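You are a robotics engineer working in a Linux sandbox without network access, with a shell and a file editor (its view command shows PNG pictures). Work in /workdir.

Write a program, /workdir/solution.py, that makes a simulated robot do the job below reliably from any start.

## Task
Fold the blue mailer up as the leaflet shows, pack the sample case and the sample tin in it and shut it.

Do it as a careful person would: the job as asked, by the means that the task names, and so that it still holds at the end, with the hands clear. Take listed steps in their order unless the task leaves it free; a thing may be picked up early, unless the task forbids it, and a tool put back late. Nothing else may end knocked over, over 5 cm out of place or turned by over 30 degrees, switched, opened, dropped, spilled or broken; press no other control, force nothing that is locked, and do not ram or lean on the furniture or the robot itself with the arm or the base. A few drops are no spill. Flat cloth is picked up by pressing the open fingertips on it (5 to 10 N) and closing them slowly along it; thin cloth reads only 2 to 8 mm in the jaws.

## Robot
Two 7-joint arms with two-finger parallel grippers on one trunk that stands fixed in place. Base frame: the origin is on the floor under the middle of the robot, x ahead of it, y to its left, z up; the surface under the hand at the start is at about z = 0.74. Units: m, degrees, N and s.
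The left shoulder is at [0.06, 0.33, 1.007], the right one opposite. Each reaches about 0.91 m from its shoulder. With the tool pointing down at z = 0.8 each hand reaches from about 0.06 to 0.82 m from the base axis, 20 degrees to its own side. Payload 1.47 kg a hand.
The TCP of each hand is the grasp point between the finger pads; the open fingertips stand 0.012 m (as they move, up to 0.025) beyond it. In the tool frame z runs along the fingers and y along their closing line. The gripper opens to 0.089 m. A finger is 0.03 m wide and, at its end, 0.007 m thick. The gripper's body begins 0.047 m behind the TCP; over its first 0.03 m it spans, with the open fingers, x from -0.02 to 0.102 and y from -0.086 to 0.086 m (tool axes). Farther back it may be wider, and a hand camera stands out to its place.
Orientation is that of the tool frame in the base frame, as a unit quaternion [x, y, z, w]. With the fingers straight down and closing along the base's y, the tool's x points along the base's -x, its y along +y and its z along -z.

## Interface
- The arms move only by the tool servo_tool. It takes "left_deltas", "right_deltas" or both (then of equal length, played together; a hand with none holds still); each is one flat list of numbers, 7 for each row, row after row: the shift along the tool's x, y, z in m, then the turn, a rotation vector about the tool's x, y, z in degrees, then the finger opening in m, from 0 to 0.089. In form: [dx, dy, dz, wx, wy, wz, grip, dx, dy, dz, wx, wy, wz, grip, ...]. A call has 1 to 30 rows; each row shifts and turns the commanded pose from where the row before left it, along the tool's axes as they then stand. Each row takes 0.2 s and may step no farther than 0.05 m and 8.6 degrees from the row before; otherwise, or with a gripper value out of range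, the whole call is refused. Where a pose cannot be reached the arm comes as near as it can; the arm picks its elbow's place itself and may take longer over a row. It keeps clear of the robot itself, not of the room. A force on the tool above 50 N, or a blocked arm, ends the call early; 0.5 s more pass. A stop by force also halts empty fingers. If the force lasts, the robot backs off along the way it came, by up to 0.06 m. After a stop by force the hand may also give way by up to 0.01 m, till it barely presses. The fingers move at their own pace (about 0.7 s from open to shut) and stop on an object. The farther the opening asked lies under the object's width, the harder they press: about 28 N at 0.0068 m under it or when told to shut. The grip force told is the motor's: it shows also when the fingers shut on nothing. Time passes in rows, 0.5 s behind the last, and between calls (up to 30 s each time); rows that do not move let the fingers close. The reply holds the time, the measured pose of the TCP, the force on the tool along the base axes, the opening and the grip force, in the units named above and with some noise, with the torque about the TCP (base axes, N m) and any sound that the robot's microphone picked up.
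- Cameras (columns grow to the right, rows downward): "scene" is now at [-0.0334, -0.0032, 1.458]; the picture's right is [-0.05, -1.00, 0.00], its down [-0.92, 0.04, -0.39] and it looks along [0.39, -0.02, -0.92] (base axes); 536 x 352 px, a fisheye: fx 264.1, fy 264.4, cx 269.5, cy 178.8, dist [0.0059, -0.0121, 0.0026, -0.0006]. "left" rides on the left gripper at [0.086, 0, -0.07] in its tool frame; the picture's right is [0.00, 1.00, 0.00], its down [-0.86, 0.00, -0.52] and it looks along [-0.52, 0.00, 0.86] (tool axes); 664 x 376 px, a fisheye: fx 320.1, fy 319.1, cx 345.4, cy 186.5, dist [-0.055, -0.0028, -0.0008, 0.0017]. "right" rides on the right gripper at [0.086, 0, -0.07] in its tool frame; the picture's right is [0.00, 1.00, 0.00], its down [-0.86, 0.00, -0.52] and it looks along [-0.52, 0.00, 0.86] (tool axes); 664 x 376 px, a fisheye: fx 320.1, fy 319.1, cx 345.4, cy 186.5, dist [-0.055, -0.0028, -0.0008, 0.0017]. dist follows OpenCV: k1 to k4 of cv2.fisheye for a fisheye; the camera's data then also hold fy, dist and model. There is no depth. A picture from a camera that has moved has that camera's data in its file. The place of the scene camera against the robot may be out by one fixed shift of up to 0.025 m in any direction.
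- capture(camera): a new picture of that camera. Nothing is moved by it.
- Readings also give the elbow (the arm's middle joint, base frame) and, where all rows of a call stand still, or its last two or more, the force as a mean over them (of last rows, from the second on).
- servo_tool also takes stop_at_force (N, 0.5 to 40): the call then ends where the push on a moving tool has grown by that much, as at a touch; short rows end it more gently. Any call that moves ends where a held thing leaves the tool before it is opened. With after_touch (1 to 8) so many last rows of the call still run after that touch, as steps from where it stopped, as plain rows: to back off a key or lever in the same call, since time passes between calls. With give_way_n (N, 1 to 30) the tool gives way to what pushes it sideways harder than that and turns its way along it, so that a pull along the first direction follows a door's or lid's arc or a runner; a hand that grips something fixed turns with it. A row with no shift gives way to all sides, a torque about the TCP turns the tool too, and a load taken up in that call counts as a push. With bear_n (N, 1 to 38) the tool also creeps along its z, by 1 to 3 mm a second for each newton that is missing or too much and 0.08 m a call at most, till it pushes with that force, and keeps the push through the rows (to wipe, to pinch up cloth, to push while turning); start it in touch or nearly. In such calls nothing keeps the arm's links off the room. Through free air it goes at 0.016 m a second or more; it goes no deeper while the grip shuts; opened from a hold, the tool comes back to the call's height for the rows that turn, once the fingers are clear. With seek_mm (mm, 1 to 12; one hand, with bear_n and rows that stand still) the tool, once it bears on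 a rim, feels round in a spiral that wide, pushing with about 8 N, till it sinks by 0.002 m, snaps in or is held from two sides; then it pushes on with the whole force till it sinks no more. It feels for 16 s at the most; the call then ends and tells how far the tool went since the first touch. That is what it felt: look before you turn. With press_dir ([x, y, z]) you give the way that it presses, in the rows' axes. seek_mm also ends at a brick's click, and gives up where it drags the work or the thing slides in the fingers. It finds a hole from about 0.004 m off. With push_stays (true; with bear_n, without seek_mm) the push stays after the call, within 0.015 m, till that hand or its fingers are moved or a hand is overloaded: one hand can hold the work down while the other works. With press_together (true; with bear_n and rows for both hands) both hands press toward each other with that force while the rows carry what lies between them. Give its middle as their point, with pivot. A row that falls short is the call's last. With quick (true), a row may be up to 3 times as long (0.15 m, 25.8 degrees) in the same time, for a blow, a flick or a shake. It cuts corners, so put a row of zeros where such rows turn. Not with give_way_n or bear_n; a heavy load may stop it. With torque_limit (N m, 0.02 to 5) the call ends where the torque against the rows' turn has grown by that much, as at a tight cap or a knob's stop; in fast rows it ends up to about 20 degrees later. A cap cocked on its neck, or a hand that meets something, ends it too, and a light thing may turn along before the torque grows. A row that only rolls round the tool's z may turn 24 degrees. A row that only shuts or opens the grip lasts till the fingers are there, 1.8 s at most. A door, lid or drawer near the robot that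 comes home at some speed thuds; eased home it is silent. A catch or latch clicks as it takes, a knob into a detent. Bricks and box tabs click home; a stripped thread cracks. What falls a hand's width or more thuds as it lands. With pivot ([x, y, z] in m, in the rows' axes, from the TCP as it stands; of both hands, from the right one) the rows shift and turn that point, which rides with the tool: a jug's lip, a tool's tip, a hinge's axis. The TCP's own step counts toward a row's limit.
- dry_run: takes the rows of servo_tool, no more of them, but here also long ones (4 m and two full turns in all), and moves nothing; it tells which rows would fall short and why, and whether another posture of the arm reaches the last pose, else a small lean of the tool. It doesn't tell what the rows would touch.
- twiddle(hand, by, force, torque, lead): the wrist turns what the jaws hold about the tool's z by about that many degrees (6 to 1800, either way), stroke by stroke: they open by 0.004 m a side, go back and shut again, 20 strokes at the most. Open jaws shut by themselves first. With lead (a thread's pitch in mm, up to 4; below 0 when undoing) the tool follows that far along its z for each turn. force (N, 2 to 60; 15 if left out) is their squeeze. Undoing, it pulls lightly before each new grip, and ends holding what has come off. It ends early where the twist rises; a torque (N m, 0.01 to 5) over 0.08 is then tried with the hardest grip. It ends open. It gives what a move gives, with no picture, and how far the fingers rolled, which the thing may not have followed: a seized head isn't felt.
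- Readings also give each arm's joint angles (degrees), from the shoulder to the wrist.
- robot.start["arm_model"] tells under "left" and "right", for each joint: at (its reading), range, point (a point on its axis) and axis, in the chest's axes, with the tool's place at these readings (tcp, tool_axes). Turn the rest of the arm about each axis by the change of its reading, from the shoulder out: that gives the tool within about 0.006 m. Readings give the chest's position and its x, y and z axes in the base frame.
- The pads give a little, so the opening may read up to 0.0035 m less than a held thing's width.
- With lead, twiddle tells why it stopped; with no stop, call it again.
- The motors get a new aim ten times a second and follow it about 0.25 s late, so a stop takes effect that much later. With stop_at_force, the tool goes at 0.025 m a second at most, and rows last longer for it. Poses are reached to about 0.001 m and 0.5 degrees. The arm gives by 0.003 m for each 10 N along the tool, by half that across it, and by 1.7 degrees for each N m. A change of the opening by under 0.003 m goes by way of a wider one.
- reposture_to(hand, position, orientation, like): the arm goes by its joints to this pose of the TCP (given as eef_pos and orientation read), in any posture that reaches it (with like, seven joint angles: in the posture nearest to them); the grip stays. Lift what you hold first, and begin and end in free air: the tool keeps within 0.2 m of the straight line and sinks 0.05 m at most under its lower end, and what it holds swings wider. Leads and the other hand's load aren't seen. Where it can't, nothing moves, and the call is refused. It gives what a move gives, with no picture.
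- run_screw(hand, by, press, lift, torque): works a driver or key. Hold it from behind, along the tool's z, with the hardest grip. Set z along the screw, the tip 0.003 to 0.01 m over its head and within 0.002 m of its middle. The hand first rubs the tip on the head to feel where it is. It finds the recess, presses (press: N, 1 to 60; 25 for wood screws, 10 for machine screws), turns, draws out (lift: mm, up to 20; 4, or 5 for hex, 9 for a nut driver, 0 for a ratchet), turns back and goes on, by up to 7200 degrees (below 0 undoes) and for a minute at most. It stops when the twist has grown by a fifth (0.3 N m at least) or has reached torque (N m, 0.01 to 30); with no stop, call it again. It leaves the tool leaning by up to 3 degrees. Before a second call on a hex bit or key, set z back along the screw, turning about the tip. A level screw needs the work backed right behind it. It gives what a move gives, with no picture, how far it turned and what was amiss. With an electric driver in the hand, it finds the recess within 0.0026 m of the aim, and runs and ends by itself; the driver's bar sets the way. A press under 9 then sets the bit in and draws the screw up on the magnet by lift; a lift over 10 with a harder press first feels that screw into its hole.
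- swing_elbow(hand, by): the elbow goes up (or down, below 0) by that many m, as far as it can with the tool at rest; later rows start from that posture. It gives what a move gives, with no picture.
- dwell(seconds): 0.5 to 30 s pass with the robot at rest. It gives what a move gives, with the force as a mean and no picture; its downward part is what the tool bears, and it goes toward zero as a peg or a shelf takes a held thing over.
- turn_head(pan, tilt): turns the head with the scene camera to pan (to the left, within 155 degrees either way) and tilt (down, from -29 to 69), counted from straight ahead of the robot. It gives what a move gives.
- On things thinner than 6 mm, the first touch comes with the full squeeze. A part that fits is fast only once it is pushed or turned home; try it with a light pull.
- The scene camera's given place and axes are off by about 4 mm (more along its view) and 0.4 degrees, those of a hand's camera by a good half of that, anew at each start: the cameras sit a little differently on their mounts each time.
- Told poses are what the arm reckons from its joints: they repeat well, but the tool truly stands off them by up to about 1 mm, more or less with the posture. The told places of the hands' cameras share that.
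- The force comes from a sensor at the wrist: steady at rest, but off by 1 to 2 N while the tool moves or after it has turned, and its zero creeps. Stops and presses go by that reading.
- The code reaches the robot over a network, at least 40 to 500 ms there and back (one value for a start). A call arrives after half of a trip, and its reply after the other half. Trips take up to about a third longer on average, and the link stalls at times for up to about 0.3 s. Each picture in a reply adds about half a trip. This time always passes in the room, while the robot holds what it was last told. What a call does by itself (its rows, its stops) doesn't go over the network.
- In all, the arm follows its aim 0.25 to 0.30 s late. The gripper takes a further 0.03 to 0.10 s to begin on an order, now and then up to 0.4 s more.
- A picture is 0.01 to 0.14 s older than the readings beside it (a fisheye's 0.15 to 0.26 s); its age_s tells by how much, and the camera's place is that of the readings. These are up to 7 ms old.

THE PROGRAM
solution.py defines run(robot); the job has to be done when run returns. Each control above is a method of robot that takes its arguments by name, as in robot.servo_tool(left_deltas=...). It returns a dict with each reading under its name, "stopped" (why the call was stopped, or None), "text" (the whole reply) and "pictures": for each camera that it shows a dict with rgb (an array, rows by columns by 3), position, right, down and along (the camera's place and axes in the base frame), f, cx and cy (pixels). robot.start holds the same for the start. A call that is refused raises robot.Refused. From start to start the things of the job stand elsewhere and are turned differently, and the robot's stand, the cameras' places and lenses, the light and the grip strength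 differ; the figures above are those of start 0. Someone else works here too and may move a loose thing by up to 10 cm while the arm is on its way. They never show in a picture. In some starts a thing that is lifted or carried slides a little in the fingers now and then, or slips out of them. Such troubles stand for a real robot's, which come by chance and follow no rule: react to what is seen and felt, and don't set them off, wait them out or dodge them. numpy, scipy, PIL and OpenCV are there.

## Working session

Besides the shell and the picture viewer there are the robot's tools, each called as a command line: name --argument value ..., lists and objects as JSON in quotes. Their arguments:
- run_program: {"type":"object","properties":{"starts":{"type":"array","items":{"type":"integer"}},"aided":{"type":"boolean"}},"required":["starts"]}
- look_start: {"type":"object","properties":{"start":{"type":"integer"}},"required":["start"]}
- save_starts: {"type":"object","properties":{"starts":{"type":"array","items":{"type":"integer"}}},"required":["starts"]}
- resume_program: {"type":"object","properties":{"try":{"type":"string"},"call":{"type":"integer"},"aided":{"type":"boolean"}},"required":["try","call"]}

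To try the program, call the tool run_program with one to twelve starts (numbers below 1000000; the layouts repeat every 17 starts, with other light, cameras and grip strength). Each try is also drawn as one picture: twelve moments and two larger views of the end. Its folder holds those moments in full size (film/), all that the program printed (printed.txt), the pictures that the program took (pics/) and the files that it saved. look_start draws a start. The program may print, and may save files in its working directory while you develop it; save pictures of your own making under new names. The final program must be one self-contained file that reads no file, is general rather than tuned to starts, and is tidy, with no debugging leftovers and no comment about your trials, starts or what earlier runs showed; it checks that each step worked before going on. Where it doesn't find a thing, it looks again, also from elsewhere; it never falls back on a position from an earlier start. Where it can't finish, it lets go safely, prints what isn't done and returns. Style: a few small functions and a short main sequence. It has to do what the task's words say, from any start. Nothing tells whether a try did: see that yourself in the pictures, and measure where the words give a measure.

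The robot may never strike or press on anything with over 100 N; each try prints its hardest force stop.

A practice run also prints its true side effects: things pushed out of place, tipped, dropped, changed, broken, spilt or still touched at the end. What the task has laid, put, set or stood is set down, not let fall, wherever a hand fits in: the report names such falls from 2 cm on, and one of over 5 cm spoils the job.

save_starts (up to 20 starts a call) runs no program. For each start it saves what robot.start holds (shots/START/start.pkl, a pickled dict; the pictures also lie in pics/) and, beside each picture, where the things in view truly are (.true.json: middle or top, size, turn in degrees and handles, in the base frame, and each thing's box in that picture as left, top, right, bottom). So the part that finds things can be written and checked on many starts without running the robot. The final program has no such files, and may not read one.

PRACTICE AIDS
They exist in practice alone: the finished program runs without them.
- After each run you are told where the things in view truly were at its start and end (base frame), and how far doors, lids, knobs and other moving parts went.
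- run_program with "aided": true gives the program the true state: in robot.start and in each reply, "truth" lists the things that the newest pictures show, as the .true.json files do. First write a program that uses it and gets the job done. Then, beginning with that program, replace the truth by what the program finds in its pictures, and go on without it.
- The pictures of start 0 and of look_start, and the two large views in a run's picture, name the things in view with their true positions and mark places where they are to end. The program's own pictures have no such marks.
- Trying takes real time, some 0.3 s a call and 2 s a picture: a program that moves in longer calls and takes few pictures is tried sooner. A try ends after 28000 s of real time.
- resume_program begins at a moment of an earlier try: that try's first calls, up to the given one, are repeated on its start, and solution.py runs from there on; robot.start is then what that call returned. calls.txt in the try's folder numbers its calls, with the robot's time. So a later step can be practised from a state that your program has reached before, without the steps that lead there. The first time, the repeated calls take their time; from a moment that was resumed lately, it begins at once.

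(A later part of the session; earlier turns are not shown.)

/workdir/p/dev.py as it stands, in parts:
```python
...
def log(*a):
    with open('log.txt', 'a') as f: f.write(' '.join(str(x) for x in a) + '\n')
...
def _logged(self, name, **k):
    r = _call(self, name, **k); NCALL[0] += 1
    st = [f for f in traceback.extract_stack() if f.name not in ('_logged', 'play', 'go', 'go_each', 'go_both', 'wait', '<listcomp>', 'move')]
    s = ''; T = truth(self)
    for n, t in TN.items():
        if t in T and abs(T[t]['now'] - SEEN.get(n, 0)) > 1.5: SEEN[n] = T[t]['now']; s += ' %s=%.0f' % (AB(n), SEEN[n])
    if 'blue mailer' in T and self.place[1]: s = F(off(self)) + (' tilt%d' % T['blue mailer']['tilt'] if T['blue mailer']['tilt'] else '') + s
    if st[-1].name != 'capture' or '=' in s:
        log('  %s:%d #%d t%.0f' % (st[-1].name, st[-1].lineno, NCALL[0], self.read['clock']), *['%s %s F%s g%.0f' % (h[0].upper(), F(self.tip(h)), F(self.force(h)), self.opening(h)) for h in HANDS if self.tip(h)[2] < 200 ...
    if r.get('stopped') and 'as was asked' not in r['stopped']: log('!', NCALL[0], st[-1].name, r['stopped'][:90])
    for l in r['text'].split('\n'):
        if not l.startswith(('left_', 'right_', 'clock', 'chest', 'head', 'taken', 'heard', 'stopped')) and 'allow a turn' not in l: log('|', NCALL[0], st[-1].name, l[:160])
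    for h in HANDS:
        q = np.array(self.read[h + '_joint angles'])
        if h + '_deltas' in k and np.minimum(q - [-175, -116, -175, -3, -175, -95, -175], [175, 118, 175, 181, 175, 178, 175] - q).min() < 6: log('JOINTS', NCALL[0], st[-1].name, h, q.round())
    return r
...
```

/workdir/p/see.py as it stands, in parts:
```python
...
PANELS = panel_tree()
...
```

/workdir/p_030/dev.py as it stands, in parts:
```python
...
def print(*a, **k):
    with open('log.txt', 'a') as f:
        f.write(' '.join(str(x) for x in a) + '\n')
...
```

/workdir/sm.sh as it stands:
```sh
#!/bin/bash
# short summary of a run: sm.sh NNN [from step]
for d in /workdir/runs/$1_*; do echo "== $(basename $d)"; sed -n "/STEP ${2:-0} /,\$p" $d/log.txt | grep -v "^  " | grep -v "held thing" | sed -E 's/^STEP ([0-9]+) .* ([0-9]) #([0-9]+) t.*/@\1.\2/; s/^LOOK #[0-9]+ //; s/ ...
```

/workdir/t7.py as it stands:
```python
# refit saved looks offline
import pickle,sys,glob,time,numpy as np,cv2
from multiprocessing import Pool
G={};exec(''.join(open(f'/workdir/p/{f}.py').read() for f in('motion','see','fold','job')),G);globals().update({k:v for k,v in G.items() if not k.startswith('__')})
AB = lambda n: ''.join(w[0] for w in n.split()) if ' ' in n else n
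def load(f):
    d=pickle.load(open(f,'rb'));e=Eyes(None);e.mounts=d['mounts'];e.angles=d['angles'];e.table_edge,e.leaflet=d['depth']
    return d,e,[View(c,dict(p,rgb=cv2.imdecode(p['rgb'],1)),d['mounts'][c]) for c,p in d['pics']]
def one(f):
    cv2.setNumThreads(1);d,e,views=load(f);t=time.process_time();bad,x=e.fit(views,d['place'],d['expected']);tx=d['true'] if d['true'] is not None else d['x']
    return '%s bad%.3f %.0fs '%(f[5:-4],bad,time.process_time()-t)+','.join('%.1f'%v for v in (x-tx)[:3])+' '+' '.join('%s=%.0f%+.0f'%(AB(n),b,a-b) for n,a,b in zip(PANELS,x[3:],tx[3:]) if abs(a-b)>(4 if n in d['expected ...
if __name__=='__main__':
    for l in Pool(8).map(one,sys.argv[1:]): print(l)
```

run_program --starts '[9,5,0,3,7]' --aided true

```text
start 9: the program ran to its end; ended at 1050 s after 479 calls; force stops 0; side effects: none; picture: runs/035_start9/film.png
truly, at the start (base frame, m): blue mailer middle [0.477, -0.093, 0.741], turned 29.0 degrees; sample case middle [0.497, -0.286, 0.749], turned -118.0 degrees; blue mailer inside top [0.475, -0.089, 0.743], turned 29.0 degrees; sample tin middle [0.492, 0.232, 0.749], turned 134.0 degrees; blue mailer front wall middle [0.517, -0.167, 0.741], turned to 0.0 degrees (shut 90.0, open 0.0); blue mailer left front ear middle [0.417, -0.221, 0.741], turned to -0.0 degrees (shut 90.0, open 0.0); blue mailer right front ear middle [0.617, -0.112, 0.741], turned to -0.0 degrees (shut 90.0, open 0.0); blue mailer left outer wall middle [0.367, -0.152, 0.741], turned to -0.0 degrees (shut 90.0, open 0.0); blue mailer left wall top middle [0.336, -0.169, 0.741], turned to 0.0 degrees (shut 90.0, open 0.0); blue mailer right outer wall middle [0.586, -0.033, 0.741], turned to -0.0 degrees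 (shut 90.0, open 0.0); blue mailer left inner wall middle [0.306, -0.186, 0.741], turned to 0.0 degrees (shut 90.0, open 0.0); blue mailer tuck flap middle [0.357, 0.127, 0.741], turned to -0.0 degrees (shut 90.0, open 0.0); blue mailer lid middle [0.395, 0.056, 0.741], turned to -0.0 degrees (shut 90.0, open 0.0); leaflet middle [0.818, -0.109, 0.873], turned -93.0 degrees; blue mailer right wall top middle [0.617, -0.016, 0.741], turned to 0.0 degrees (shut 90.0, open 0.0); blue mailer right lid wing middle [0.488, 0.107, 0.741], turned to 0.0 degrees (shut 90.0, open 0.0)
truly, at the end (base frame, m): blue mailer middle [0.485, 0.069, 0.741], turned -98.0 degrees; sample case middle [0.585, -0.48, 0.749], turned -117.0 degrees; blue mailer inside top [0.489, 0.069, 0.743], turned -98.0 degrees; sample tin middle [0.492, 0.476, 0.749], turned 134.0 degrees; blue mailer right lid wing middle [0.549, -0.045, 0.851], turned to 18.7 degrees (shut 90.0, open 0.0); blue mailer left wall top middle [0.504, 0.2, 0.794], turned to 45.7 degrees (shut 90.0, open 0.0); blue mailer left lid wing middle [0.579, 0.161, 0.851], turned to 16.1 degrees (shut 90.0, open 0.0); blue mailer left inner wall middle [0.5, 0.172, 0.81], turned to 58.4 degrees (shut 90.0, open 0.0); blue mailer right wall top middle [0.472, -0.02, 0.804], turned to 93.3 degrees (shut 90.0, open 0.0); blue mailer left outer wall middle [0.501, 0.181, 0.766], turned to 51.0 degrees (shut 90.0, open 0.0); blue mailer left front ear middle [0.467, 0.161, 0.772], turned to 94.0 degrees (shut 90.0, open 0.0); blue mailer left back ear middle [0.528, 0.153, 0.772], turned to 91.7 degrees (shut 90.0, open 0.0); blue mailer right back ear middle [0.502, -0.024, 0.772], turned to 89.5 degrees (shut 90.0, open 0.0);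 blue mailer right outer wall middle [0.472, -0.023, 0.773], turned to 89.6 degrees (shut 90.0, open 0.0); blue mailer right inner wall middle [0.473, -0.016, 0.773], turned to 86.0 degrees (shut 90.0, open 0.0); blue mailer right front ear middle [0.442, -0.016, 0.772], turned to 89.5 degrees (shut 90.0, open 0.0)
truly, parts that move: blue mailer front wall turns from 90 (shut) to 0 (open) degrees: 0 at the start, 0 to 153.6 on the way, 89.1 at the end; blue mailer left front ear turns from 90 (shut) to 0 (open) degrees: -0 at the start, -54.1 to 161.2 on the way, 94 at the end; blue mailer right front ear turns from 90 (shut) to 0 (open) degrees: -0 at the start, -54.1 to 155.3 on the way, 89.5 at the end; blue mailer left outer wall turns from 90 (shut) to 0 (open) degrees: -0 at the start, -0.1 to 90.9 on the way, 51 at the end; blue mailer left wall top turns from 90 (shut) to 0 (open) degrees: 0 at the start, -0.1 to 97 on the way, 45.7 at the end; blue mailer right outer wall turns from 90 (shut) to 0 (open) degrees: -0 at the start, -0.1 to 90.4 on the way, 89.6 at the end; blue mailer left inner wall turns from 90 (shut) to 0 (open) degrees: 0 at the start, 0 to 106.3 on the way, 58.4 at the end; blue mailer tuck flap turns from 90 (shut) to 0 (open) degrees: -0 at the start, -0 to -0 on the way, 0 at the end
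Could not 15: dev stop. Not done: 15; 16; 17; 18; 19; 20; 21; 22.

start 5: the program ran to its end; ended at 933 s after 456 calls; force stops 0; side effects: none; picture: runs/035_start5/film.png
truly, at the start (base frame, m): blue mailer middle [0.574, -0.057, 0.741], turned -73.0 degrees; sample case middle [0.767, -0.424, 0.749], turned -123.0 degrees; blue mailer inside top [0.578, -0.056, 0.743], turned -73.0 degrees; sample tin middle [0.767, 0.364, 0.749], turned -154.0 degrees
truly, at the end (base frame, m): blue mailer middle [0.545, 0.0, 0.741], turned -91.0 degrees; sample case middle [0.62, -0.48, 0.749], turned -123.0 degrees; blue mailer inside top [0.549, 0.0, 0.743], turned -91.0 degrees; sample tin middle [0.621, 0.48, 0.749], turned -154.0 degrees; blue mailer right lid wing middle [0.622, -0.105, 0.852], turned to 17.9 degrees (shut 90.0, open 0.0); blue mailer left lid wing middle [0.625, 0.104, 0.851], turned to 15.2 degrees (shut 90.0, open 0.0); blue mailer left inner wall middle [0.546, 0.12, 0.808], turned to 69.7 degrees (shut 90.0, open 0.0); blue mailer left wall top middle [0.546, 0.143, 0.785], turned to 30.7 degrees (shut 90.0, open 0.0); blue mailer right wall top middle [0.544, -0.09, 0.804], turned to 93.9 degrees (shut 90.0, open 0.0); blue mailer left outer wall middle [0.546, 0.118, 0.762], turned to 40.1 degrees (shut 90.0, open 0.0); blue mailer right outer wall middle [0.544, -0.093, 0.773], turned to 89.6 degrees (shut 90.0, open 0.0); blue mailer left back ear middle [0.576, 0.092, 0.772], turned to 85.5 degrees (shut 90.0, open 0.0); blue mailer right back ear middle [0.574, -0.09, 0.772], turned to 89.5 degrees (shut 90.0, open 0.0); blue mailer right inner wall middle [0.544, -0.086, 0.773], turned to 85.4 degrees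 (shut 90.0, open 0.0); blue mailer left front ear middle [0.515, 0.09, 0.772], turned to 91.7 degrees (shut 90.0, open 0.0); blue mailer right front ear middle [0.513, -0.089, 0.772], turned to 89.5 degrees (shut 90.0, open 0.0)
truly, parts that move: blue mailer right front ear turns from 90 (shut) to 0 (open) degrees: -0 at the start, -68.3 to 154.1 on the way, 89.5 at the end; blue mailer right inner wall turns from 90 (shut) to 0 (open) degrees: 0 at the start, 0 to 106.6 on the way, 85.4 at the end; blue mailer right wall top turns from 90 (shut) to 0 (open) degrees: 0 at the start, 0 to 99.2 on the way, 93.9 at the end; blue mailer right outer wall turns from 90 (shut) to 0 (open) degrees: -0 at the start, -0 to 90.4 on the way, 89.6 at the end; blue mailer left inner wall turns from 90 (shut) to 0 (open) degrees: 0 at the start, 0 to 124.5 on the way, 69.7 at the end; blue mailer left wall top turns from 90 (shut) to 0 (open) degrees: 0 at the start, 0 to 59 on the way, 30.7 at the end; blue mailer front wall turns from 90 (shut) to 0 (open) degrees: -0 at the start, -0 to 158 on the way, 90.5 at the end; blue mailer left back ear turns from 90 (shut) to 0 (open) degrees: 0 at the start, -68.2 to 157.7 on the way, 85.5 at the end
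Could not 15: dev stop. Not done: 15; 16; 17; 18; 19; 20; 21; 22.

start 0: the program ran to its end; ended at 1240 s after 588 calls; force stops 0; side effects: none; picture: runs/035_start0/film.png
truly, at the start (base frame, m): blue mailer middle [0.565, -0.143, 0.741], turned -103.0 degrees; sample case middle [0.688, -0.37, 0.749], turned -36.0 degrees; blue mailer inside top [0.569, -0.144, 0.743], turned -103.0 degrees; sample tin middle [0.654, 0.193, 0.749], turned 126.0 degrees; blue mailer right inner wall middle [0.522, -0.332, 0.741], turned to 0.0 degrees (shut 90.0, open 0.0); blue mailer right wall top middle [0.53, -0.299, 0.741], turned to 0.0 degrees (shut 90.0, open 0.0); blue mailer right outer wall middle [0.537, -0.265, 0.741], turned to -0.0 degrees (shut 90.0, open 0.0); blue mailer right back ear middle [0.622, -0.273, 0.741], turned to 0.0 degrees (shut 90.0, open 0.0); blue mailer right lid wing middle [0.707, -0.283, 0.741], turned to 0.0 degrees (shut 90.0, open 0.0); blue mailer right front ear middle [0.458, -0.235, 0.741], turned to -0.0 degrees (shut 90.0, open 0.0); blue mailer back wall middle [0.649, -0.162, 0.741], turned to -0.0 degrees (shut 90.0, open 0.0); blue mailer lid middle [0.73, -0.181, 0.741], turned to -0.0 degrees (shut 90.0, open 0.0); blue mailer front wall middle [0.482, -0.124, 0.741], turned to 0.0 degrees (shut 90.0, open 0.0); blue mailer tuck flap middle [0.809, -0.198, 0.741], turned to -0.0 degrees (shut 90.0, open 0.0); blue mailer left back ear middle [0.672, -0.051, 0.741], turned to 0.0 degrees (shut 90.0, open 0.0); blue mailer left outer wall middle [0.593, -0.021, 0.741], turned to -0.0 degrees (shut 90.0, open 0.0)
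truly, at the end (base frame, m): blue mailer right wall top middle [0.552, -0.086, 0.805], turned to 88.1 degrees (shut 90.0, open 0.0); blue mailer left wall top middle [0.53, 0.093, 0.804], turned to 92.5 degrees (shut 90.0, open 0.0); blue mailer right outer wall middle [0.553, -0.089, 0.773], turned to 89.6 degrees (shut 90.0, open 0.0); blue mailer right inner wall middle [0.552, -0.082, 0.774], turned to 91.3 degrees (shut 90.0, open 0.0); blue mailer right lid wing middle [0.552, -0.073, 0.779], turned to 100.2 degrees (shut 90.0, open 0.0); blue mailer left outer wall middle [0.529, 0.097, 0.773], turned to 89.6 degrees (shut 90.0, open 0.0); blue mailer left lid wing middle [0.532, 0.085, 0.779], turned to 89.8 degrees (shut 90.0, open 0.0); blue mailer left inner wall middle [0.53, 0.09, 0.773], turned to 86.8 degrees (shut 90.0, open 0.0); blue mailer lid middle [0.541, 0.004, 0.802], turned to 91.3 degrees (shut 90.0, open 0.0); blue mailer front wall middle [0.485, -0.003, 0.773], turned to 85.7 degrees (shut 90.0, open 0.0); blue mailer back wall middle [0.594, 0.011, 0.773], turned to 91.2 degrees (shut 90.0, open 0.0)
truly, parts that move: blue mailer right inner wall turns from 90 (shut) to 0 (open) degrees: 0 at the start, 0 to 109.6 on the way, 91.3 at the end; blue mailer right wall top turns from 90 (shut) to 0 (open) degrees: 0 at the start, 0 to 95.1 on the way, 88.1 at the end; blue mailer right outer wall turns from 90 (shut) to 0 (open) degrees: -0 at the start, -0.1 to 90.4 on the way, 89.6 at the end; blue mailer right back ear turns from 90 (shut) to 0 (open) degrees: 0 at the start, -61.1 to 157.9 on the way, 89.5 at the end; blue mailer right lid wing turns from 90 (shut) to 0 (open) degrees: 0 at the start, 0 to 169.7 on the way, 100.2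 at the end; blue mailer right front ear turns from 90 (shut) to 0 (open) degrees: -0 at the start, -68 to 158.6 on the way, 89.4 at the end; blue mailer back wall turns from 90 (shut) to 0 (open) degrees: -0 at the start, -0 to 155.8 on the way, 91.2 at the end; blue mailer lid turns from 90 (shut) to 0 (open) degrees: -0 at the start, -64.2 to 91.3 on the way, 91.3 at the end
The mailer is folded, packed and shut.

start 3: the program ran to its end; ended at 1051 s after 531 calls; force stops 1, the hardest at 50 N; side effects: none; picture: runs/035_start3/film.png
truly, at the start (base frame, m): blue mailer middle [0.69, 0.029, 0.741], turned 61.0 degrees; sample case middle [0.678, -0.218, 0.749], turned 99.0 degrees; blue mailer inside top [0.686, 0.031, 0.743], turned 61.0 degrees; sample tin middle [0.74, 0.364, 0.749], turned 138.0 degrees; plywood slab middle [0.659, -0.868, 0.758], turned -1.0 degrees; plastic moulding middle [0.689, -0.873, 0.779], turned -115.0 degrees; plasterboard slab middle [0.655, -0.881, 0.746], turned -13.0 degrees; old slat middle [0.696, -0.871, 0.77], turned -109.0 degrees; insulation chunk middle [0.495, -1.0, 0.756], turned -75.0 degrees
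truly, at the end (base frame, m): blue mailer middle [0.532, -0.005, 0.741], turned -99.0 degrees; sample case middle [0.512, -0.152, 0.749], turned -9.0 degrees; blue mailer inside top [0.536, -0.006, 0.743], turned -99.0 degrees; sample tin middle [0.619, 0.48, 0.749], turned 138.0 degrees; blue mailer right lid wing middle [0.583, -0.093, 0.861], turned to 98.0 degrees (shut 90.0, open 0.0); blue mailer left lid wing middle [0.608, 0.061, 0.861], turned to 100.3 degrees (shut 90.0, open 0.0); blue mailer left wall top middle [0.547, 0.084, 0.804], turned to 92.7 degrees (shut 90.0, open 0.0); blue mailer right wall top middle [0.518, -0.094, 0.804], turned to 92.1 degrees (shut 90.0, open 0.0); blue mailer left outer wall middle [0.548, 0.087, 0.773], turned to 89.6 degrees (shut 90.0, open 0.0); blue mailer left inner wall middle [0.546, 0.08, 0.773], turned to 86.6 degrees (shut 90.0, open 0.0); blue mailer right back ear middle [0.548, -0.099, 0.772], turned to 89.5 degrees (shut 90.0, open 0.0); blue mailer right outer wall middle [0.517, -0.098, 0.773], turned to 89.6 degrees (shut 90.0, open 0.0); blue mailer tuck flap middle [0.629, -0.021, 0.918], turned to 59.0 degrees (shut 90.0, open 0.0); blue mailer right inner wall middle [0.518, -0.091, 0.773], turned to 87.3 degrees (shut 90.0, open 0.0); blue mailer right front ear middle [0.488, -0.089, 0.771], turned to 89.5 degrees (shut 90.0, open 0.0); blue mailer lid middle [0.615, -0.019, 0.849], turned to -30.7 degrees (shut 90.0, open 0.0)
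truly, parts that move: blue mailer right lid wing turns from 90 (shut) to 0 (open) degrees: 0 at the start, 0 to 166.6 on the way, 98 at the end; blue mailer tuck flap turns from 90 (shut) to 0 (open) degrees: -0 at the start, -0 to 114.7 on the way, 59 at the end; blue mailer left inner wall turns from 90 (shut) to 0 (open) degrees: 0 at the start, 0 to 109 on the way, 86.6 at the end; blue mailer lid turns from 90 (shut) to 0 (open) degrees: -0 at the start, -66.1 to 14 on the way, -30.7 at the end; blue mailer right back ear turns from 90 (shut) to 0 (open) degrees: 0 at the start, -68.6 to 156.8 on the way, 89.5 at the end; blue mailer left wall top turns from 90 (shut) to 0 (open) degrees: 0 at the start, -0.5 to 98.9 on the way, 92.7 at the end; blue mailer left outer wall turns from 90 (shut) to 0 (open) degrees: -0 at the start, -0.1 to 90.4 on the way, 89.6 at the end; blue mailer left back ear turns from 90 (shut) to 0 (open) degrees: 0 at the start, -68.6 to 158 on the way, 89.5 at the end
Could not 19: dev stop. Not done: 19; 20; 21; 22.

start 7: the program ran to its end; ended at 1150 s after 565 calls; force stops 0; side effects: none; picture: runs/035_start7/film.png
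truly, at the start (base frame, m): blue mailer middle [0.621, -0.09, 0.741], turned 164.0 degrees; sample case middle [0.721, -0.379, 0.749], turned 103.0 degrees; blue mailer inside top [0.62, -0.094, 0.743], turned 164.0 degrees; sample tin middle [0.681, 0.186, 0.749], turned 105.0 degrees
truly, at the end (base frame, m): blue mailer right wall top middle [0.515, -0.098, 0.804], turned to 93.0 degrees (shut 90.0, open 0.0); blue mailer left wall top middle [0.512, 0.082, 0.804], turned to 92.8 degrees (shut 90.0, open 0.0); blue mailer right outer wall middle [0.515, -0.102, 0.773], turned to 89.6 degrees (shut 90.0, open 0.0); blue mailer left outer wall middle [0.512, 0.085, 0.773], turned to 89.6 degrees (shut 90.0, open 0.0); blue mailer right inner wall middle [0.515, -0.095, 0.773], turned to 86.3 degrees (shut 90.0, open 0.0); blue mailer right lid wing middle [0.516, -0.088, 0.779], turned to 96.5 degrees (shut 90.0, open 0.0); blue mailer left inner wall middle [0.512, 0.078, 0.773], turned to 86.6 degrees (shut 90.0, open 0.0); blue mailer left lid wing middle [0.514, 0.07, 0.779], turned to 99.5 degrees (shut 90.0, open 0.0); blue mailer lid middle [0.514, -0.008, 0.802], turned to 91.4 degrees (shut 90.0, open 0.0); blue mailer back wall middle [0.567, -0.007, 0.773], turned to 91.1 degrees (shut 90.0, open 0.0); blue mailer front wall middle [0.458, -0.009, 0.773], turned to 87.7 degrees (shut 90.0, open 0.0)
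truly, parts that move: blue mailer tuck flap turns from 90 (shut) to 0 (open) degrees: -0 at the start, -0 to 111.9 on the way, 88.1 at the end; blue mailer right lid wing turns from 90 (shut) to 0 (open) degrees: 0 at the start, 0 to 166.3 on the way, 96.5 at the end; blue mailer lid turns from 90 (shut) to 0 (open) degrees: -0 at the start, -65.7 to 91.5 on the way, 91.4 at the end; blue mailer left lid wing turns from 90 (shut) to 0 (open) degrees: 0 at the start, 0 to 169.4 on the way, 99.5 at the end; blue mailer right back ear turns from 90 (shut) to 0 (open) degrees: 0 at the start, -63.5 to 155.9 on the way, 89.5 at the end; blue mailer back wall turns from 90 (shut) to 0 (open) degrees: -0 at the start, -0 to 156.5 on the way, 91.1 at the end; blue mailer left back ear turns from 90 (shut) to 0 (open) degrees: 0 at the start, -63.5 to 161.2 on the way, 89.5 at the end; blue mailer right outer wall turns from 90 (shut) to 0 (open) degrees: -0 at the start, -0.1 to 90.4 on the way, 89.6 at the end
The mailer is folded, packed and shut.
```

```bash
cd /workdir; ./sm.sh 035 6 130
```

```text
== 035_start0
@6.0 JOINTS 122 crease_front_wall right [ 39.  15.  -0. 146. -66.  12. 175.] JOINTS 125 insist right [ 41.  16. -10. 135. -69.  12;@7.0 -1,529,-0 ;@8.0 -2,531,1 front=82 rfe=92;@9.0 -1,528,-0 rbe=96;@10.0 -1,528,-0 lfe=93;@11.0 -0,527,0 lbe=91;@12.0 1,526,0 lo=41 li=24;@13.0 0,525,0 ro=41 ri=23;@14.0 2,525,0 rbe=90 rfe=90 ro=88 rt=90 ri=90;@15.0 4,523,-0 lbe=90 lfe=90 lo=89 lt=90 li=90;@16.0 13,523,-6 lid=-26 lw=71;@16.1 14,523,-6 lid=-28 lw=89;@17.0 2,530,6 bad0.016 back=93 lid=-7 rw=56;@17.1 -1,531,5 bad0.019 lid=-11 rw=101;@18.0 -3,539,5 lid=-36 tuck=55;@19.0 EXC Blocked('the sample slipped out of the fingers') -3,538,5 ;@19.1 -9,543,8 ;@20.0 -8,544,6 lw=86;@21.0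 -6,541,6 lid=37 tuck=62;@22.0 -4,539,7 lid=91 tuck=91 ;
== 035_start3
@6.0 JOINTS 163 crease_front_wall right [ 29.  16.   9. 146. -70.  13. 175.] JOINTS 166 insist right [ 24.  17.   7. 134. -74.  16;@7.0 -0,528,-0 ;@8.0 -0,528,0 front=87 rfe=99;@9.0 -0,528,-0 rbe=95;@10.0 -0,528,-1 lfe=101;@11.0 0,527,-0 lbe=102;@12.0 0,526,-0 lo=39 li=24;@13.0 0,526,-0 ro=41 ri=21;@14.0 -1,525,-0 rbe=90 rfe=90 ro=89 rt=87 ri=90;@15.0 1,525,-1 lbe=90 lfe=90 lo=91 lt=90 li=90;@16.0 13,528,-9 lid=3 lw=61;@16.1 13,528,-9 lid=1 lw=100;@17.0 12,527,-9 bad0.013 lid=1 rw=96;@18.0 13,527,-9 lid=-29 tuck=59 rw=101;@19.0 EXC Blocked('the sample slipped out of the fingers') 12,528,-9 ;@19.1 ! 510 pick_up stopped in row 8 (right hand): the force on the tool passed its limit at 50 N (the reading | 510 pick_up stops;@19.2 | 517 stand_back stops so far: 1, the hardest at 50 N | 518 capture stops so far: 1, the hardest at 50 N | 521 pick_up stops;@19.3 | 531 stand_back stops so far: 1, the hardest at 50 N ;
== 035_start5
@6.0 3,553,1 front=93 lfe=-33 rfe=-35;@7.0;@8.0 3,555,2 front=86 rfe=96;@9.0 3,554,2 rbe=99;@10.0 3,554,1 lfe=94;@11.0 2,554,2 lbe=92;@12.0 2,554,2 lo=41 li=26;@13.0 1,553,2 li=20 ro=40 ri=23;@14.0 1,555,2 rbe=90 rfe=90 ro=90 rt=87 ri=90;@15.0 0,551,0 lbe=93 lfe=1 lo=53 lt=109 li=101;@15.1 EXC Blocked('the hand found nothing to press on') 1,549,-0 bad0.017 ;@15.2 0,545,-1 bad0.010 front=83 lbe=88 lfe=95 lo=52 lt=103 li=110;@15.3 ;
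== 035_start7
@6.0 1,453,0 front=92 lfe=-19 rfe=-20;@7.0 1,528,-0 lfe=-28 rfe=-26;@8.0 1,529,0 front=85 rfe=98;@9.0 0,527,-1 rbe=92;@10.0 1,526,-1 front=91 lfe=100;@11.0 1,526,-1 lbe=95;@12.0 1,525,-1 lo=42 li=23;@13.0 1,524,-1 ro=38 ri=26;@14.0 0,524,-1 rbe=90 rfe=90 ro=89 rt=90 ri=90;@15.0 1,520,-0 lbe=90 lfe=90 lo=90 lt=90 li=90;@16.0 3,517,-1 lid=-15 lw=97;@17.0 2,517,-1 lid=-10 rw=94;@18.0 3,518,0 bad0.018 lid=-41 tuck=59;@19.0 5,517,-0 bad0.013 ;@20.0 6,518,-0 bad0.020 lw=93;@21.0 7,514,1 lid=35 tuck=64;@22.0 8,514,1 lid=79 tuck=97;@22.1 9,514,1 lid=89 tuck=91 ;
== 035_start9
@6.0 2,354,2 front=91 lfe=-33 rfe=-33;@7.0 2,490,0 rfe=-27;@8.0 2,491,1 rfe=98;@9.0 2,490,0 rbe=94;@10.0 2,489,0 lfe=97;@11.0 3,487,1 lbe=94;@12.0 5,487,2 lo=40 li=24;@13.0 5,487,2 ro=40 ri=25;@14.0 4,487,2 rbe=90 rfe=90 ro=89 rt=90 ri=90;@15.0 5,486,1 lbe=90 lfe=101 lo=52 lt=51 li=55;@15.1 EXC Blocked('the hand found nothing to press on') -65,484,-6 ;@15.2 -68,485,-8 lbe=65 lfe=101 lo=52 lt=51 li=52;@15.3 ;
```

```bash
cd /workdir && sed -i "s/'heard', 'stopped'))/'heard', 'stop'))/" p/dev.py; cat > st.sh <<'E'
#!/bin/bash
# st.sh RUN STEP ATTEMPT : the log of one attempt
awk -v s=$2 -v a=$3 '/^STEP/{p=($2==s && $(NF-2)==a)} p' /workdir/runs/$1/log.txt | grep -v "| *$" | awk '{k=$1; if(k~/^press/ && pk~/^press/ && pl!~/=|click/){pl=$0} else {if(pl)print pl; pl=$0}; pk=k} END{print pl}' | sed -E 's/^  //; s/:[0-9]+ #/ #/; s/ t[0-9]+//' | cut -c1-${4:-150}
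E
chmod +x st.sh; ./st.sh 035_start9 15 0; ./st.sh 035_start5 15 0; ./st.sh 035_start7 15 0;  ./st.sh 035_start5 14 0
```

```text
STEP 15 lock the left side wall 0 #349
pin_side #350 R 90,1,78 F0,0,1 g0 | -2,0,0 
pin_side #351 R 90,1,67 F1,-0,1 g0 | -2,0,0 
press #356 R 89,1,65 F2,-2,18 g0 | -2,0,0 
roll_side #359 L 229,-1,75 F0,1,0 g0 R 89,1,65 F1,-2,18 g0 | -2,0,-0 
roll_side #360 L 164,-1,70 F1,1,1 g0 R 89,1,65 F1,-2,18 g0 | -2,0,-0 lo=43 
roll_side #361 L 76,-0,27 F4,1,4 g41 R 89,1,65 F1,0,17 g0 | -1,0,-0 lo=90 lt=97 li=45 
roll_side #362 L 88,-0,28 F1,-0,7 g17 R 89,1,65 F1,0,17 g0 | -1,0,0 lbe=90 lfe=89 lt=77 li=92 
roll_side #363 L 89,-0,28 F2,-1,8 g16 R 89,1,65 F1,0,17 g0 | -1,0,0 lt=73 li=99 
roll_side #364 L 89,-1,90 F0,0,0 g30 R 89,1,65 F1,0,17 g0 | -1,0,0 lo=51 lt=52 li=58 
seat_tabs #365 L 87,9,92 F0,0,1 g0 R 89,1,65 F1,0,17 g0 | -1,0,0 
seat_tabs #366 L 87,9,74 F0,0,1 g0 R 89,1,65 F1,-0,18 g0 | -1,0,0 lt=55 li=62 
press #368 L 86,9,71 F3,-3,16 g0 R 89,1,65 F1,1,17 g0 | -1,0,0 lfe=92 lt=53 li=66 
press #369 L 85,9,70 F1,-4,22 g0 R 89,1,65 F1,1,17 g0 | -1,0,0 lfe=96 lt=50 li=69 
press #370 L 85,9,70 F1,-2,24 g0 R 89,1,65 F1,0,17 g0 | -1,0,0 lbe=92 lo=53 
press #371 L 85,9,70 F1,-3,27 g0 R 89,1,65 F1,1,16 g0 | -1,0,0 lfe=99 lt=48 li=71 
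seat_tabs #372 L 84,9,70 F0,-2,26 g0 R 89,1,65 F1,0,16 g0 | -1,0,0 lbe=97 lfe=103 
seat_tabs #373 L 87,9,100 F0,0,1 g0 R 89,1,65 F1,0,18 g0 | -1,0,0 lbe=92 lfe=94 lo=51 li=58 
seat_tabs #374 L 87,-21,92 F0,0,1 g0 R 89,1,65 F1,-0,17 g0 | -1,0,0 
seat_tabs #375 L 87,-20,73 F0,0,1 g0 R 89,1,65 F1,-0,17 g0 | -1,0,0 lt=56 li=62 
press #376 L 86,-21,71 F1,-2,7 g0 R 89,1,65 F1,-0,17 g0 | -1,0,0 lfe=96 
press #377 L 86,-21,71 F4,-5,19 g0 R 89,1,65 F1,0,16 g0 | -1,0,-0 lbe=95 lfe=100 lt=52 li=67 
press #378 L 86,-21,70 F2,-3,22 g0 R 89,1,65 F1,0,16 g0 | -1,0,-0 lbe=98 lfe=102 
press #379 L 85,-21,70 F1,-2,26 g0 R 89,1,65 F1,0,16 g0 | -1,0,-0 lt=50 li=69 
seat_tabs #380 L 85,-21,70 F1,-2,26 g0 R 89,1,65 F1,0,16 g0 | -1,0,-0 lbe=101 lfe=105 lo=53 
seat_tabs #381 L 87,-21,100 F0,0,0 g0 R 89,1,65 F1,-0,17 g0 | -1,0,-0 lbe=92 lfe=94 li=58 
seat_tabs #382 L 87,29,92 F0,-0,1 g0 R 89,1,65 F0,-0,18 g0 | -1,0,-0 
seat_tabs #383 L 87,29,75 F0,-0,1 g0 R 89,1,65 F1,-0,17 g0 | -1,0,-0 lo=51 lt=55 li=61 
press #385 L 86,29,71 F2,-5,15 g0 R 89,1,65 F1,1,17 g0 | -1,0,-0 lfe=97 li=65 
press #386 L 86,29,71 F2,-4,20 g0 R 89,1,65 F0,1,17 g0 | -1,1,-0 lbe=94 lfe=99 lt=52 li=68 
press #387 L 85,29,70 F1,-3,23 g0 R 89,1,65 F1,1,16 g0 | -1,1,-0 lbe=96 
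press #388 L 85,29,71 F1,-1,26 g0 R 89,1,65 F1,1,16 g0 | -1,1,-0 lfe=101 lo=52 lt=50 li=70 
seat_tabs #389 L 85,29,70 F0,-1,25 g0 R 89,1,65 F1,1,16 g0 | -1,1,-0 lbe=99 lfe=103 
seat_tabs #390 L 88,29,100 F0,-0,0 g0 R 89,1,65 F1,0,17 g0 | -1,1,-0 lbe=92 lfe=94 li=58 
LOOK #396 5,486,1 bad0.000 2s lbe=90 lfe=101 lo=52 lt=51 li=55 ERR 1.0,-0.1,-0.1 lfe+7 ri+4
STEP 15 lock the left side wall 0 #321
pin_side #322 R 90,-0,78 F-1,-1,-1 g0 | -1,-2,0 
pin_side #323 R 91,-0,66 F-1,-1,-1 g0 | -1,-2,0 
press #329 R 89,0,65 F1,-1,18 g0 | -2,-1,-0 
roll_side #332 L 230,0,75 F0,1,0 g0 R 89,0,65 F1,-1,18 g0 | -2,-1,-0 
roll_side #333 L 165,-1,70 F1,0,0 g0 R 89,0,65 F1,-1,18 g0 | -2,-1,-0 
roll_side #334 L 77,-0,27 F3,0,3 g40 R 89,0,65 F1,-1,18 g0 | -2,-1,-0 lo=90 lt=23 li=121 
roll_side #335 L 92,-1,26 F4,0,0 g10 R 89,0,65 F1,-1,17 g0 | -2,-1,-0 lbe=90 lfe=90 lt=54 li=124 
roll_side #336 L 92,-1,26 F4,0,0 g9 R 89,0,65 F1,-1,18 g0 | -2,-1,-0 lt=59 li=121 
roll_side #337 L 90,-1,91 F0,0,-0 g30 R 89,0,65 F0,-0,17 g0 | -2,-1,-0 lo=52 lt=31 li=70 
seat_tabs #338 L 88,8,92 F0,-0,0 g0 R 89,0,65 F0,-1,18 g0 | -2,-1,-0 lo=46 
seat_tabs #339 L 88,8,74 F-0,0,0 g0 R 89,0,65 F0,-1,18 g0 | -2,-1,-0 lo=41 lt=34 li=87 
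press #340 L 87,9,72 F-0,-1,4 g0 R 89,0,65 F0,-0,17 g0 | -2,-1,-0 li=89 
press #342 L 87,10,71 F2,-5,18 g0 R 89,0,66 F0,0,17 g0 | -2,-1,-0 lfe=92 
press #343 L 87,10,71 F2,-3,22 g0 R 89,0,66 F0,0,17 g0 | -2,-1,-0 lbe=93 lfe=94 
press #345 L 87,10,71 F-0,-1,25 g0 R 89,0,66 F0,0,17 g0 | -2,-1,-0 lbe=94 
press #346 L 87,9,71 F1,-2,27 g0 R 89,0,66 F0,0,17 g0 | -2,-1,-0 lfe=96 
seat_tabs #347 L 87,10,71 F1,-2,27 g0 R 89,0,66 F0,0,17 g0 | -2,-1,-0 lbe=99 lfe=99 
seat_tabs #348 L 88,9,100 F0,0,0 g0 R 89,0,65 F0,-1,17 g0 | -2,-1,-0 lbe=91 lfe=93 lt=31 li=70 
seat_tabs #349 L 87,-21,92 F0,-0,0 g0 R 89,0,65 F1,-1,17 g0 | -2,-1,-0 
seat_tabs #350 L 88,-21,74 F0,-0,0 g0 R 89,0,65 F1,-1,18 g0 | -2,-1,-0 lo=36 li=80 
press #351 L 88,-21,70 F0,-0,1 g0 R 89,0,65 F1,-1,18 g0 | -2,-1,-0 lo=35 lt=32 li=84 
press #352 L 88,-21,66 F1,-1,4 g0 R 89,0,65 F0,-0,17 g0 | -2,-1,-0 lo=33 li=86 
press #353 L 87,-19,65 F0,1,9 g0 R 89,0,65 F0,-1,18 g0 | -2,-1,-0 front=90 
press #354 L 87,-18,63 F0,0,14 g0 R 89,0,65 F0,-0,17 g0 | -2,-1,-0 lt=34 li=89 
press #355 L 86,-19,58 F1,-4,15 g0 R 88,-0,66 F-0,0,17 g0 | -3,-1,-0 lfe=86 lo=31 lt=36 li=92 
seat_tabs #356 L 86,-19,58 F1,-4,15 g0 R 88,-0,66 F-0,0,17 g0 | -3,-1,-0 
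seat_tabs #357 L 88,-21,100 F0,-0,0 g0 R 88,-0,65 F-1,-0,17 g0 | -3,-1,-0 lo=40 lt=31 li=70 
seat_tabs #358 L 87,28,92 F0,-0,0 g0 R 88,-0,65 F-1,-1,18 g0 | -3,-1,-0 
seat_tabs #359 L 87,29,75 F0,0,1 g0 R 88,-0,65 F-0,-1,17 g0 | -3,-1,-0 lo=36 li=79 
press #360 L 88,29,69 F0,-0,0 g0 R 88,-0,65 F-0,-0,17 g0 | -3,-1,-0 lo=34 lt=33 li=84 
press #361 L 88,29,65 F-0,0,0 g0 R 88,-0,65 F-0,-1,18 g0 | -3,-1,-0 li=88 
press #362 L 88,29,61 F-0,0,2 g0 R 88,-0,65 F-0,-1,17 g0 | -3,-1,-0 lo=30 li=91 
press #363 L 88,30,59 F1,-3,9 g0 R 88,-0,66 F-0,-0,17 g0 | -3,-1,-0 lt=35 
press #364 L 87,30,58 F2,-4,16 g0 R 88,-0,66 F-1,0,17 g0 | -3,-1,-0 
seat_tabs #365 L 87,30,58 F1,-4,15 g0 R 88,-0,66 F-0,0,17 g0 | -3,-1,-0 lbe=92 
seat_tabs #366 L 88,29,100 F1,0,-0 g0 R 88,-0,65 F-0,-1,18 g0 | -3,-1,-0 lbe=90 lo=40 lt=31 li=70 
LOOK #372 0,551,0 bad0.009 4s lbe=93 lfe=1 lo=53 lt=109 li=101 ERR 0.2,1.0,-0.3 lfe-85 lo+12 lt+79 li+32 rt-6 ri+4
STEP 15 lock the left side wall 0 #353
pin_side #354 R 90,-1,78 F1,-1,0 g0 | -0,-1,-0 
pin_side #355 R 91,-1,68 F1,-1,0 g0 | -0,-1,-0 
press #360 R 89,-0,66 F2,-1,18 g0 | -0,0,-0 
roll_side #363 L 231,-2,74 F-0,0,-1 g0 R 89,-0,66 F2,-1,18 g0 | -0,-0,-0 
roll_side #364 L 166,-2,69 F1,0,-1 g0 R 89,-0,66 F2,-1,18 g0 | -0,-0,-0 
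roll_side #365 L 75,-2,25 F0,1,1 g40 R 89,-0,66 F2,-1,18 g0 | -0,-0,-0 lo=90 lt=99 li=46 
roll_side #366 L 91,-2,27 F2,-1,6 g9 R 89,-0,66 F2,-1,18 g0 | -1,-0,-0 lt=72 li=109 
roll_side #367 L 91,-2,27 F2,-2,7 g9 R 89,-0,66 F2,-1,18 g0 | -1,-0,-0 
roll_side #368 L 91,-2,89 F0,-0,0 g30 R 89,-0,66 F1,-1,18 g0 | -1,-1,-0 lt=75 li=104 
seat_tabs #369 L 89,7,90 F-0,-0,0 g0 R 89,-0,66 F1,-1,18 g0 | -1,-1,-0 
seat_tabs #370 L 89,8,72 F0,0,0 g0 R 89,-0,66 F1,-1,18 g0 | -1,-1,-0 
press #371 L 88,8,72 F1,-3,7 g0 R 89,-0,66 F1,-1,17 g0 | -1,-1,-0 lt=81 li=98 click, click
press #372 L 88,8,71 F2,-3,16 g0 R 89,-0,66 F1,-0,17 g0 | -1,-1,-0 lt=84 
press #373 L 87,8,70 F2,-4,20 g0 R 89,-0,66 F1,-0,17 g0 | -1,-1,-0 lt=90 li=90 
press #374 L 87,8,70 F1,-3,23 g0 R 89,-0,66 F1,-0,17 g0 | -1,-1,-0 lt=94 li=86 
press #377 L 87,8,70 F1,-1,27 g0 R 89,-0,66 F1,-0,17 g0 | -1,-0,-0 
seat_tabs #378 L 87,8,70 F1,-2,27 g0 R 89,-0,66 F1,-0,17 g0 | -1,-0,-0 
seat_tabs #379 L 88,9,98 F0,-1,-0 g0 R 89,-0,66 F1,-1,18 g0 | -2,-2,1 
LOOK #385 1,520,-0 bad0.000 2s lbe=90 lfe=90 lo=90 lt=90 li=90 ERR 0.2,1.9,0.2 li+4 rt-4 ri+4
STEP 14 lock the right side wall 0 #285
pin_base #286 L 63,-1,102 F-0,0,1 g0 | -2,-0,0 
pin_base #287 L 62,-0,22 F-0,1,1 g0 | -2,-0,0 
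pin_base #288 L 63,-0,6 F-0,0,0 g0 | -2,-0,0 
press #295 L 61,1,3 F1,-1,23 g0 | -1,2,-0 
roll_side #298 L 61,1,3 F1,-1,23 g0 R 230,1,75 F-0,-1,-2 g0 | -1,2,-0 
roll_side #299 L 61,1,3 F1,-1,23 g0 R 165,-0,70 F-1,-1,-2 g0 | -1,2,-0 ro=42 
roll_side #300 L 61,1,3 F1,-1,22 g0 R 74,-1,26 F-1,-0,1 g40 | -1,2,0 ro=90 rt=99 ri=45 
roll_side #301 L 61,1,3 F0,-0,22 g0 R 89,-0,28 F-1,-3,4 g9 | -1,2,0 rt=74 ri=107 
roll_side #302 L 61,1,3 F0,-1,22 g0 R 90,-0,28 F-1,-2,4 g9 | -1,2,0 
roll_side #303 L 61,1,3 F1,-1,22 g0 R 90,-1,89 F-0,-1,-1 g30 | -1,2,0 rt=76 ri=104 
seat_tabs #304 L 61,1,3 F0,-1,23 g0 R 88,9,92 F-1,-1,-1 g0 | -1,2,0 
seat_tabs #305 L 61,1,3 F1,-1,23 g0 R 88,10,73 F-0,-1,-1 g0 | -1,2,0 
press #306 L 61,1,3 F0,-0,22 g0 R 87,9,72 F-1,-2,4 g0 | -1,2,0 rt=81 ri=98 click, click
press #308 L 61,1,3 F0,0,22 g0 R 86,10,71 F1,-3,18 g0 | -1,2,0 rt=85 ri=95 
press #309 L 61,1,3 F0,0,22 g0 R 86,9,71 F1,-3,21 g0 | -1,2,0 rt=89 ri=91 
press #310 L 61,1,3 F-0,0,22 g0 R 86,10,70 F0,-2,24 g0 | -1,2,0 rt=94 ri=87 
press #312 L 61,1,3 F-0,0,22 g0 R 86,9,70 F1,-1,26 g0 | -1,2,0 
seat_tabs #313 L 61,2,3 F-0,0,22 g0 R 86,9,70 F1,-1,26 g0 | -1,2,0 
seat_tabs #314 L 61,1,3 F0,-1,22 g0 R 88,10,100 F-0,-1,-1 g0 | -1,2,0 
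LOOK #321 1,555,2 bad0.000 2s rbe=90 rfe=90 ro=90 rt=87 ri=90 ERR 1.5,1.3,-0.0 li-4 rt-6 ri+4
```

```bash
cd /workdir && cat > tr.py <<'E'
# true angles at the looks: tr.py RUN fromcall
import sys,glob,pickle
sys.path.insert(0,'/workdir')
from t7 import PANELS,AB
print(' '*22,' '.join('%4s'%AB(n)[:4] for n in PANELS))
for f in sys.argv[1:]:
    d=pickle.load(open(f,'rb'));print('%-22s'%f[5:-4],' '.join('%4.0f'%v for v in d['true'][3:]))
E
python3 tr.py runs/035_start5/look{2[3-9],3[0-2]}*.pkl runs/035_start9/look3[0-4]*.pkl runs/035_start7/look3[0-5]*.pkl; ls runs/035_start5/film | tr '\n' ' '; grep -c . runs/035_start5/log.txt; for s in 9 0 3 7; do grep "roll_side" runs/035_start$s/log.txt | awk 'NR%6==3||NR%6==4||NR%6==5' | head -6| sed -E 's/^ *roll_side:[0-9]+//' | cut -c1-140; done
```

```text
                       back fron  lid tuck  lbe  lfe   lw   lo   lt   li  rbe  rfe   rw   ro   rt   ri
035_start5/look233       90   88  -35    0   92   93   15    0   -0   -0   90   90   18    0    0   -0
035_start5/look258       90   88  -35    0   92   93   15   41    1   24   90   90   18    0    0   -0
035_start5/look285       90   88  -35    0   92   93   15   41    1   24   90   90   18   40    3   18
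035_start5/look321       90   88  -35    0   92   92   15   41    1   24   90   90   18   90   94   86
035_start9/look317       90   86  -35    0   92   94   16   40    1   21   90   91   19   41    1   20
035_start9/look349       90   86  -35    0   92   92   16   40    1   21   90   89   19   90   93   86
035_start7/look318       89   91  -34    0   91   92   15   42    1   21   90   91   19   41    1   21
035_start7/look353       89   91  -34    0   91   89   15   41    1   21   90   90   19   90   94   86
00_0s.png 01_43s.png 02_97s.png 03_160s.png 04_246s.png 05_338s.png 06_457s.png 07_538s.png 08_601s.png 09_720s.png 10_826s.png 11_933s.png 395
 #330 t746 L 62,1,2 F1,-1,21 g0 R 74,-2,27 F-2,0,2 g40 | -2,1,-0 ro=90 rt=98 ri=47 
 #331 t750 L 62,1,2 F1,-1,21 g0 R 89,-1,29 F-1,-1,6 g9 | -1,1,-0 rt=70 ri=110 
 #332 t753 L 62,1,2 F1,-0,20 g0 R 89,-1,28 F-1,-2,8 g9 | -1,1,-0 
 #361 t810 L 76,-0,27 F4,1,4 g41 R 89,1,65 F1,0,17 g0 | -1,0,-0 lo=90 lt=97 li=45 
 #362 t813 L 88,-0,28 F1,-0,7 g17 R 89,1,65 F1,0,17 g0 | -1,0,0 lbe=90 lfe=89 lt=77 li=92 
 #363 t817 L 89,-0,28 F2,-1,8 g16 R 89,1,65 F1,0,17 g0 | -1,0,0 lt=73 li=99 
 #306 t653 L 63,1,3 F1,-0,3 g0 R 80,0,29 F-1,0,0 g40 | 4,2,-0 rfe=90 ro=89 rt=95 ri=49 
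! 306 roll_side stopped in row 28 (right hand): the held thing left the tool; the commanded pose is now th
 #308 t655 L 63,2,2 F3,-1,24 g0 R 78,1,28 F4,-1,4 g41 | 4,3,0 lfe=90 rfe=92 ro=90 ri=47 
 #338 t707 L 230,0,74 F0,-0,-0 g0 R 89,2,66 F2,-2,20 g0 | 1,1,-0 
 #339 t709 L 164,-1,68 F0,-0,-0 g0 R 89,2,66 F2,-2,19 g0 | 1,1,-0 
 #340 t716 L 74,-1,25 F-1,1,1 g40 R 89,2,66 F2,-2,20 g0 | 1,1,-0 lo=90 lt=98 li=46 
 #347 t697 L 62,0,3 F0,-1,22 g0 R 75,-0,26 F-1,1,0 g40 | 1,-1,-0 ro=90 rt=99 ri=45 
 #348 t699 L 62,0,3 F-0,-1,22 g0 R 90,0,27 F0,-2,5 g10 | 1,0,0 rbe=90 rfe=90 rt=71 ri=109 
 #349 t703 L 62,0,3 F-0,-0,21 g0 R 90,0,27 F-0,-1,4 g10 | 1,0,0 
 #379 t754 L 75,-0,26 F2,1,3 g38 R 89,2,66 F1,-1,18 g0 | 1,-0,0 lo=90 lt=99 li=47 
 #380 t756 L 90,-1,27 F3,-1,7 g9 R 88,2,66 F1,-1,18 g0 | -0,-0,0 lbe=90 lfe=90 lt=71 li=109 
 #381 t760 L 90,-1,27 F3,-1,7 g10 R 89,2,66 F0,-1,18 g0 | 0,-0,0 
 #333 t674 L 63,-1,3 F0,-1,23 g0 R 74,-2,27 F1,-0,2 g41 | 0,1,-0 ro=90 rt=99 ri=44 
 #334 t676 L 63,-1,3 F0,-1,22 g0 R 90,-2,28 F4,-3,7 g9 | 0,1,-0 rfe=90 rt=70 ri=110 
 #335 t680 L 63,-1,3 F0,-1,22 g0 R 90,-2,28 F4,-3,7 g9 | 0,1,-0 
 #365 t732 L 75,-2,25 F0,1,1 g40 R 89,-0,66 F2,-1,18 g0 | -0,-0,-0 lo=90 lt=99 li=46 
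 #366 t734 L 91,-2,27 F2,-1,6 g9 R 89,-0,66 F2,-1,18 g0 | -1,-0,-0 lt=72 li=109 
 #367 t738 L 91,-2,27 F2,-2,7 g9 R 89,-0,66 F2,-1,18 g0 | -1,-0,-0 
```

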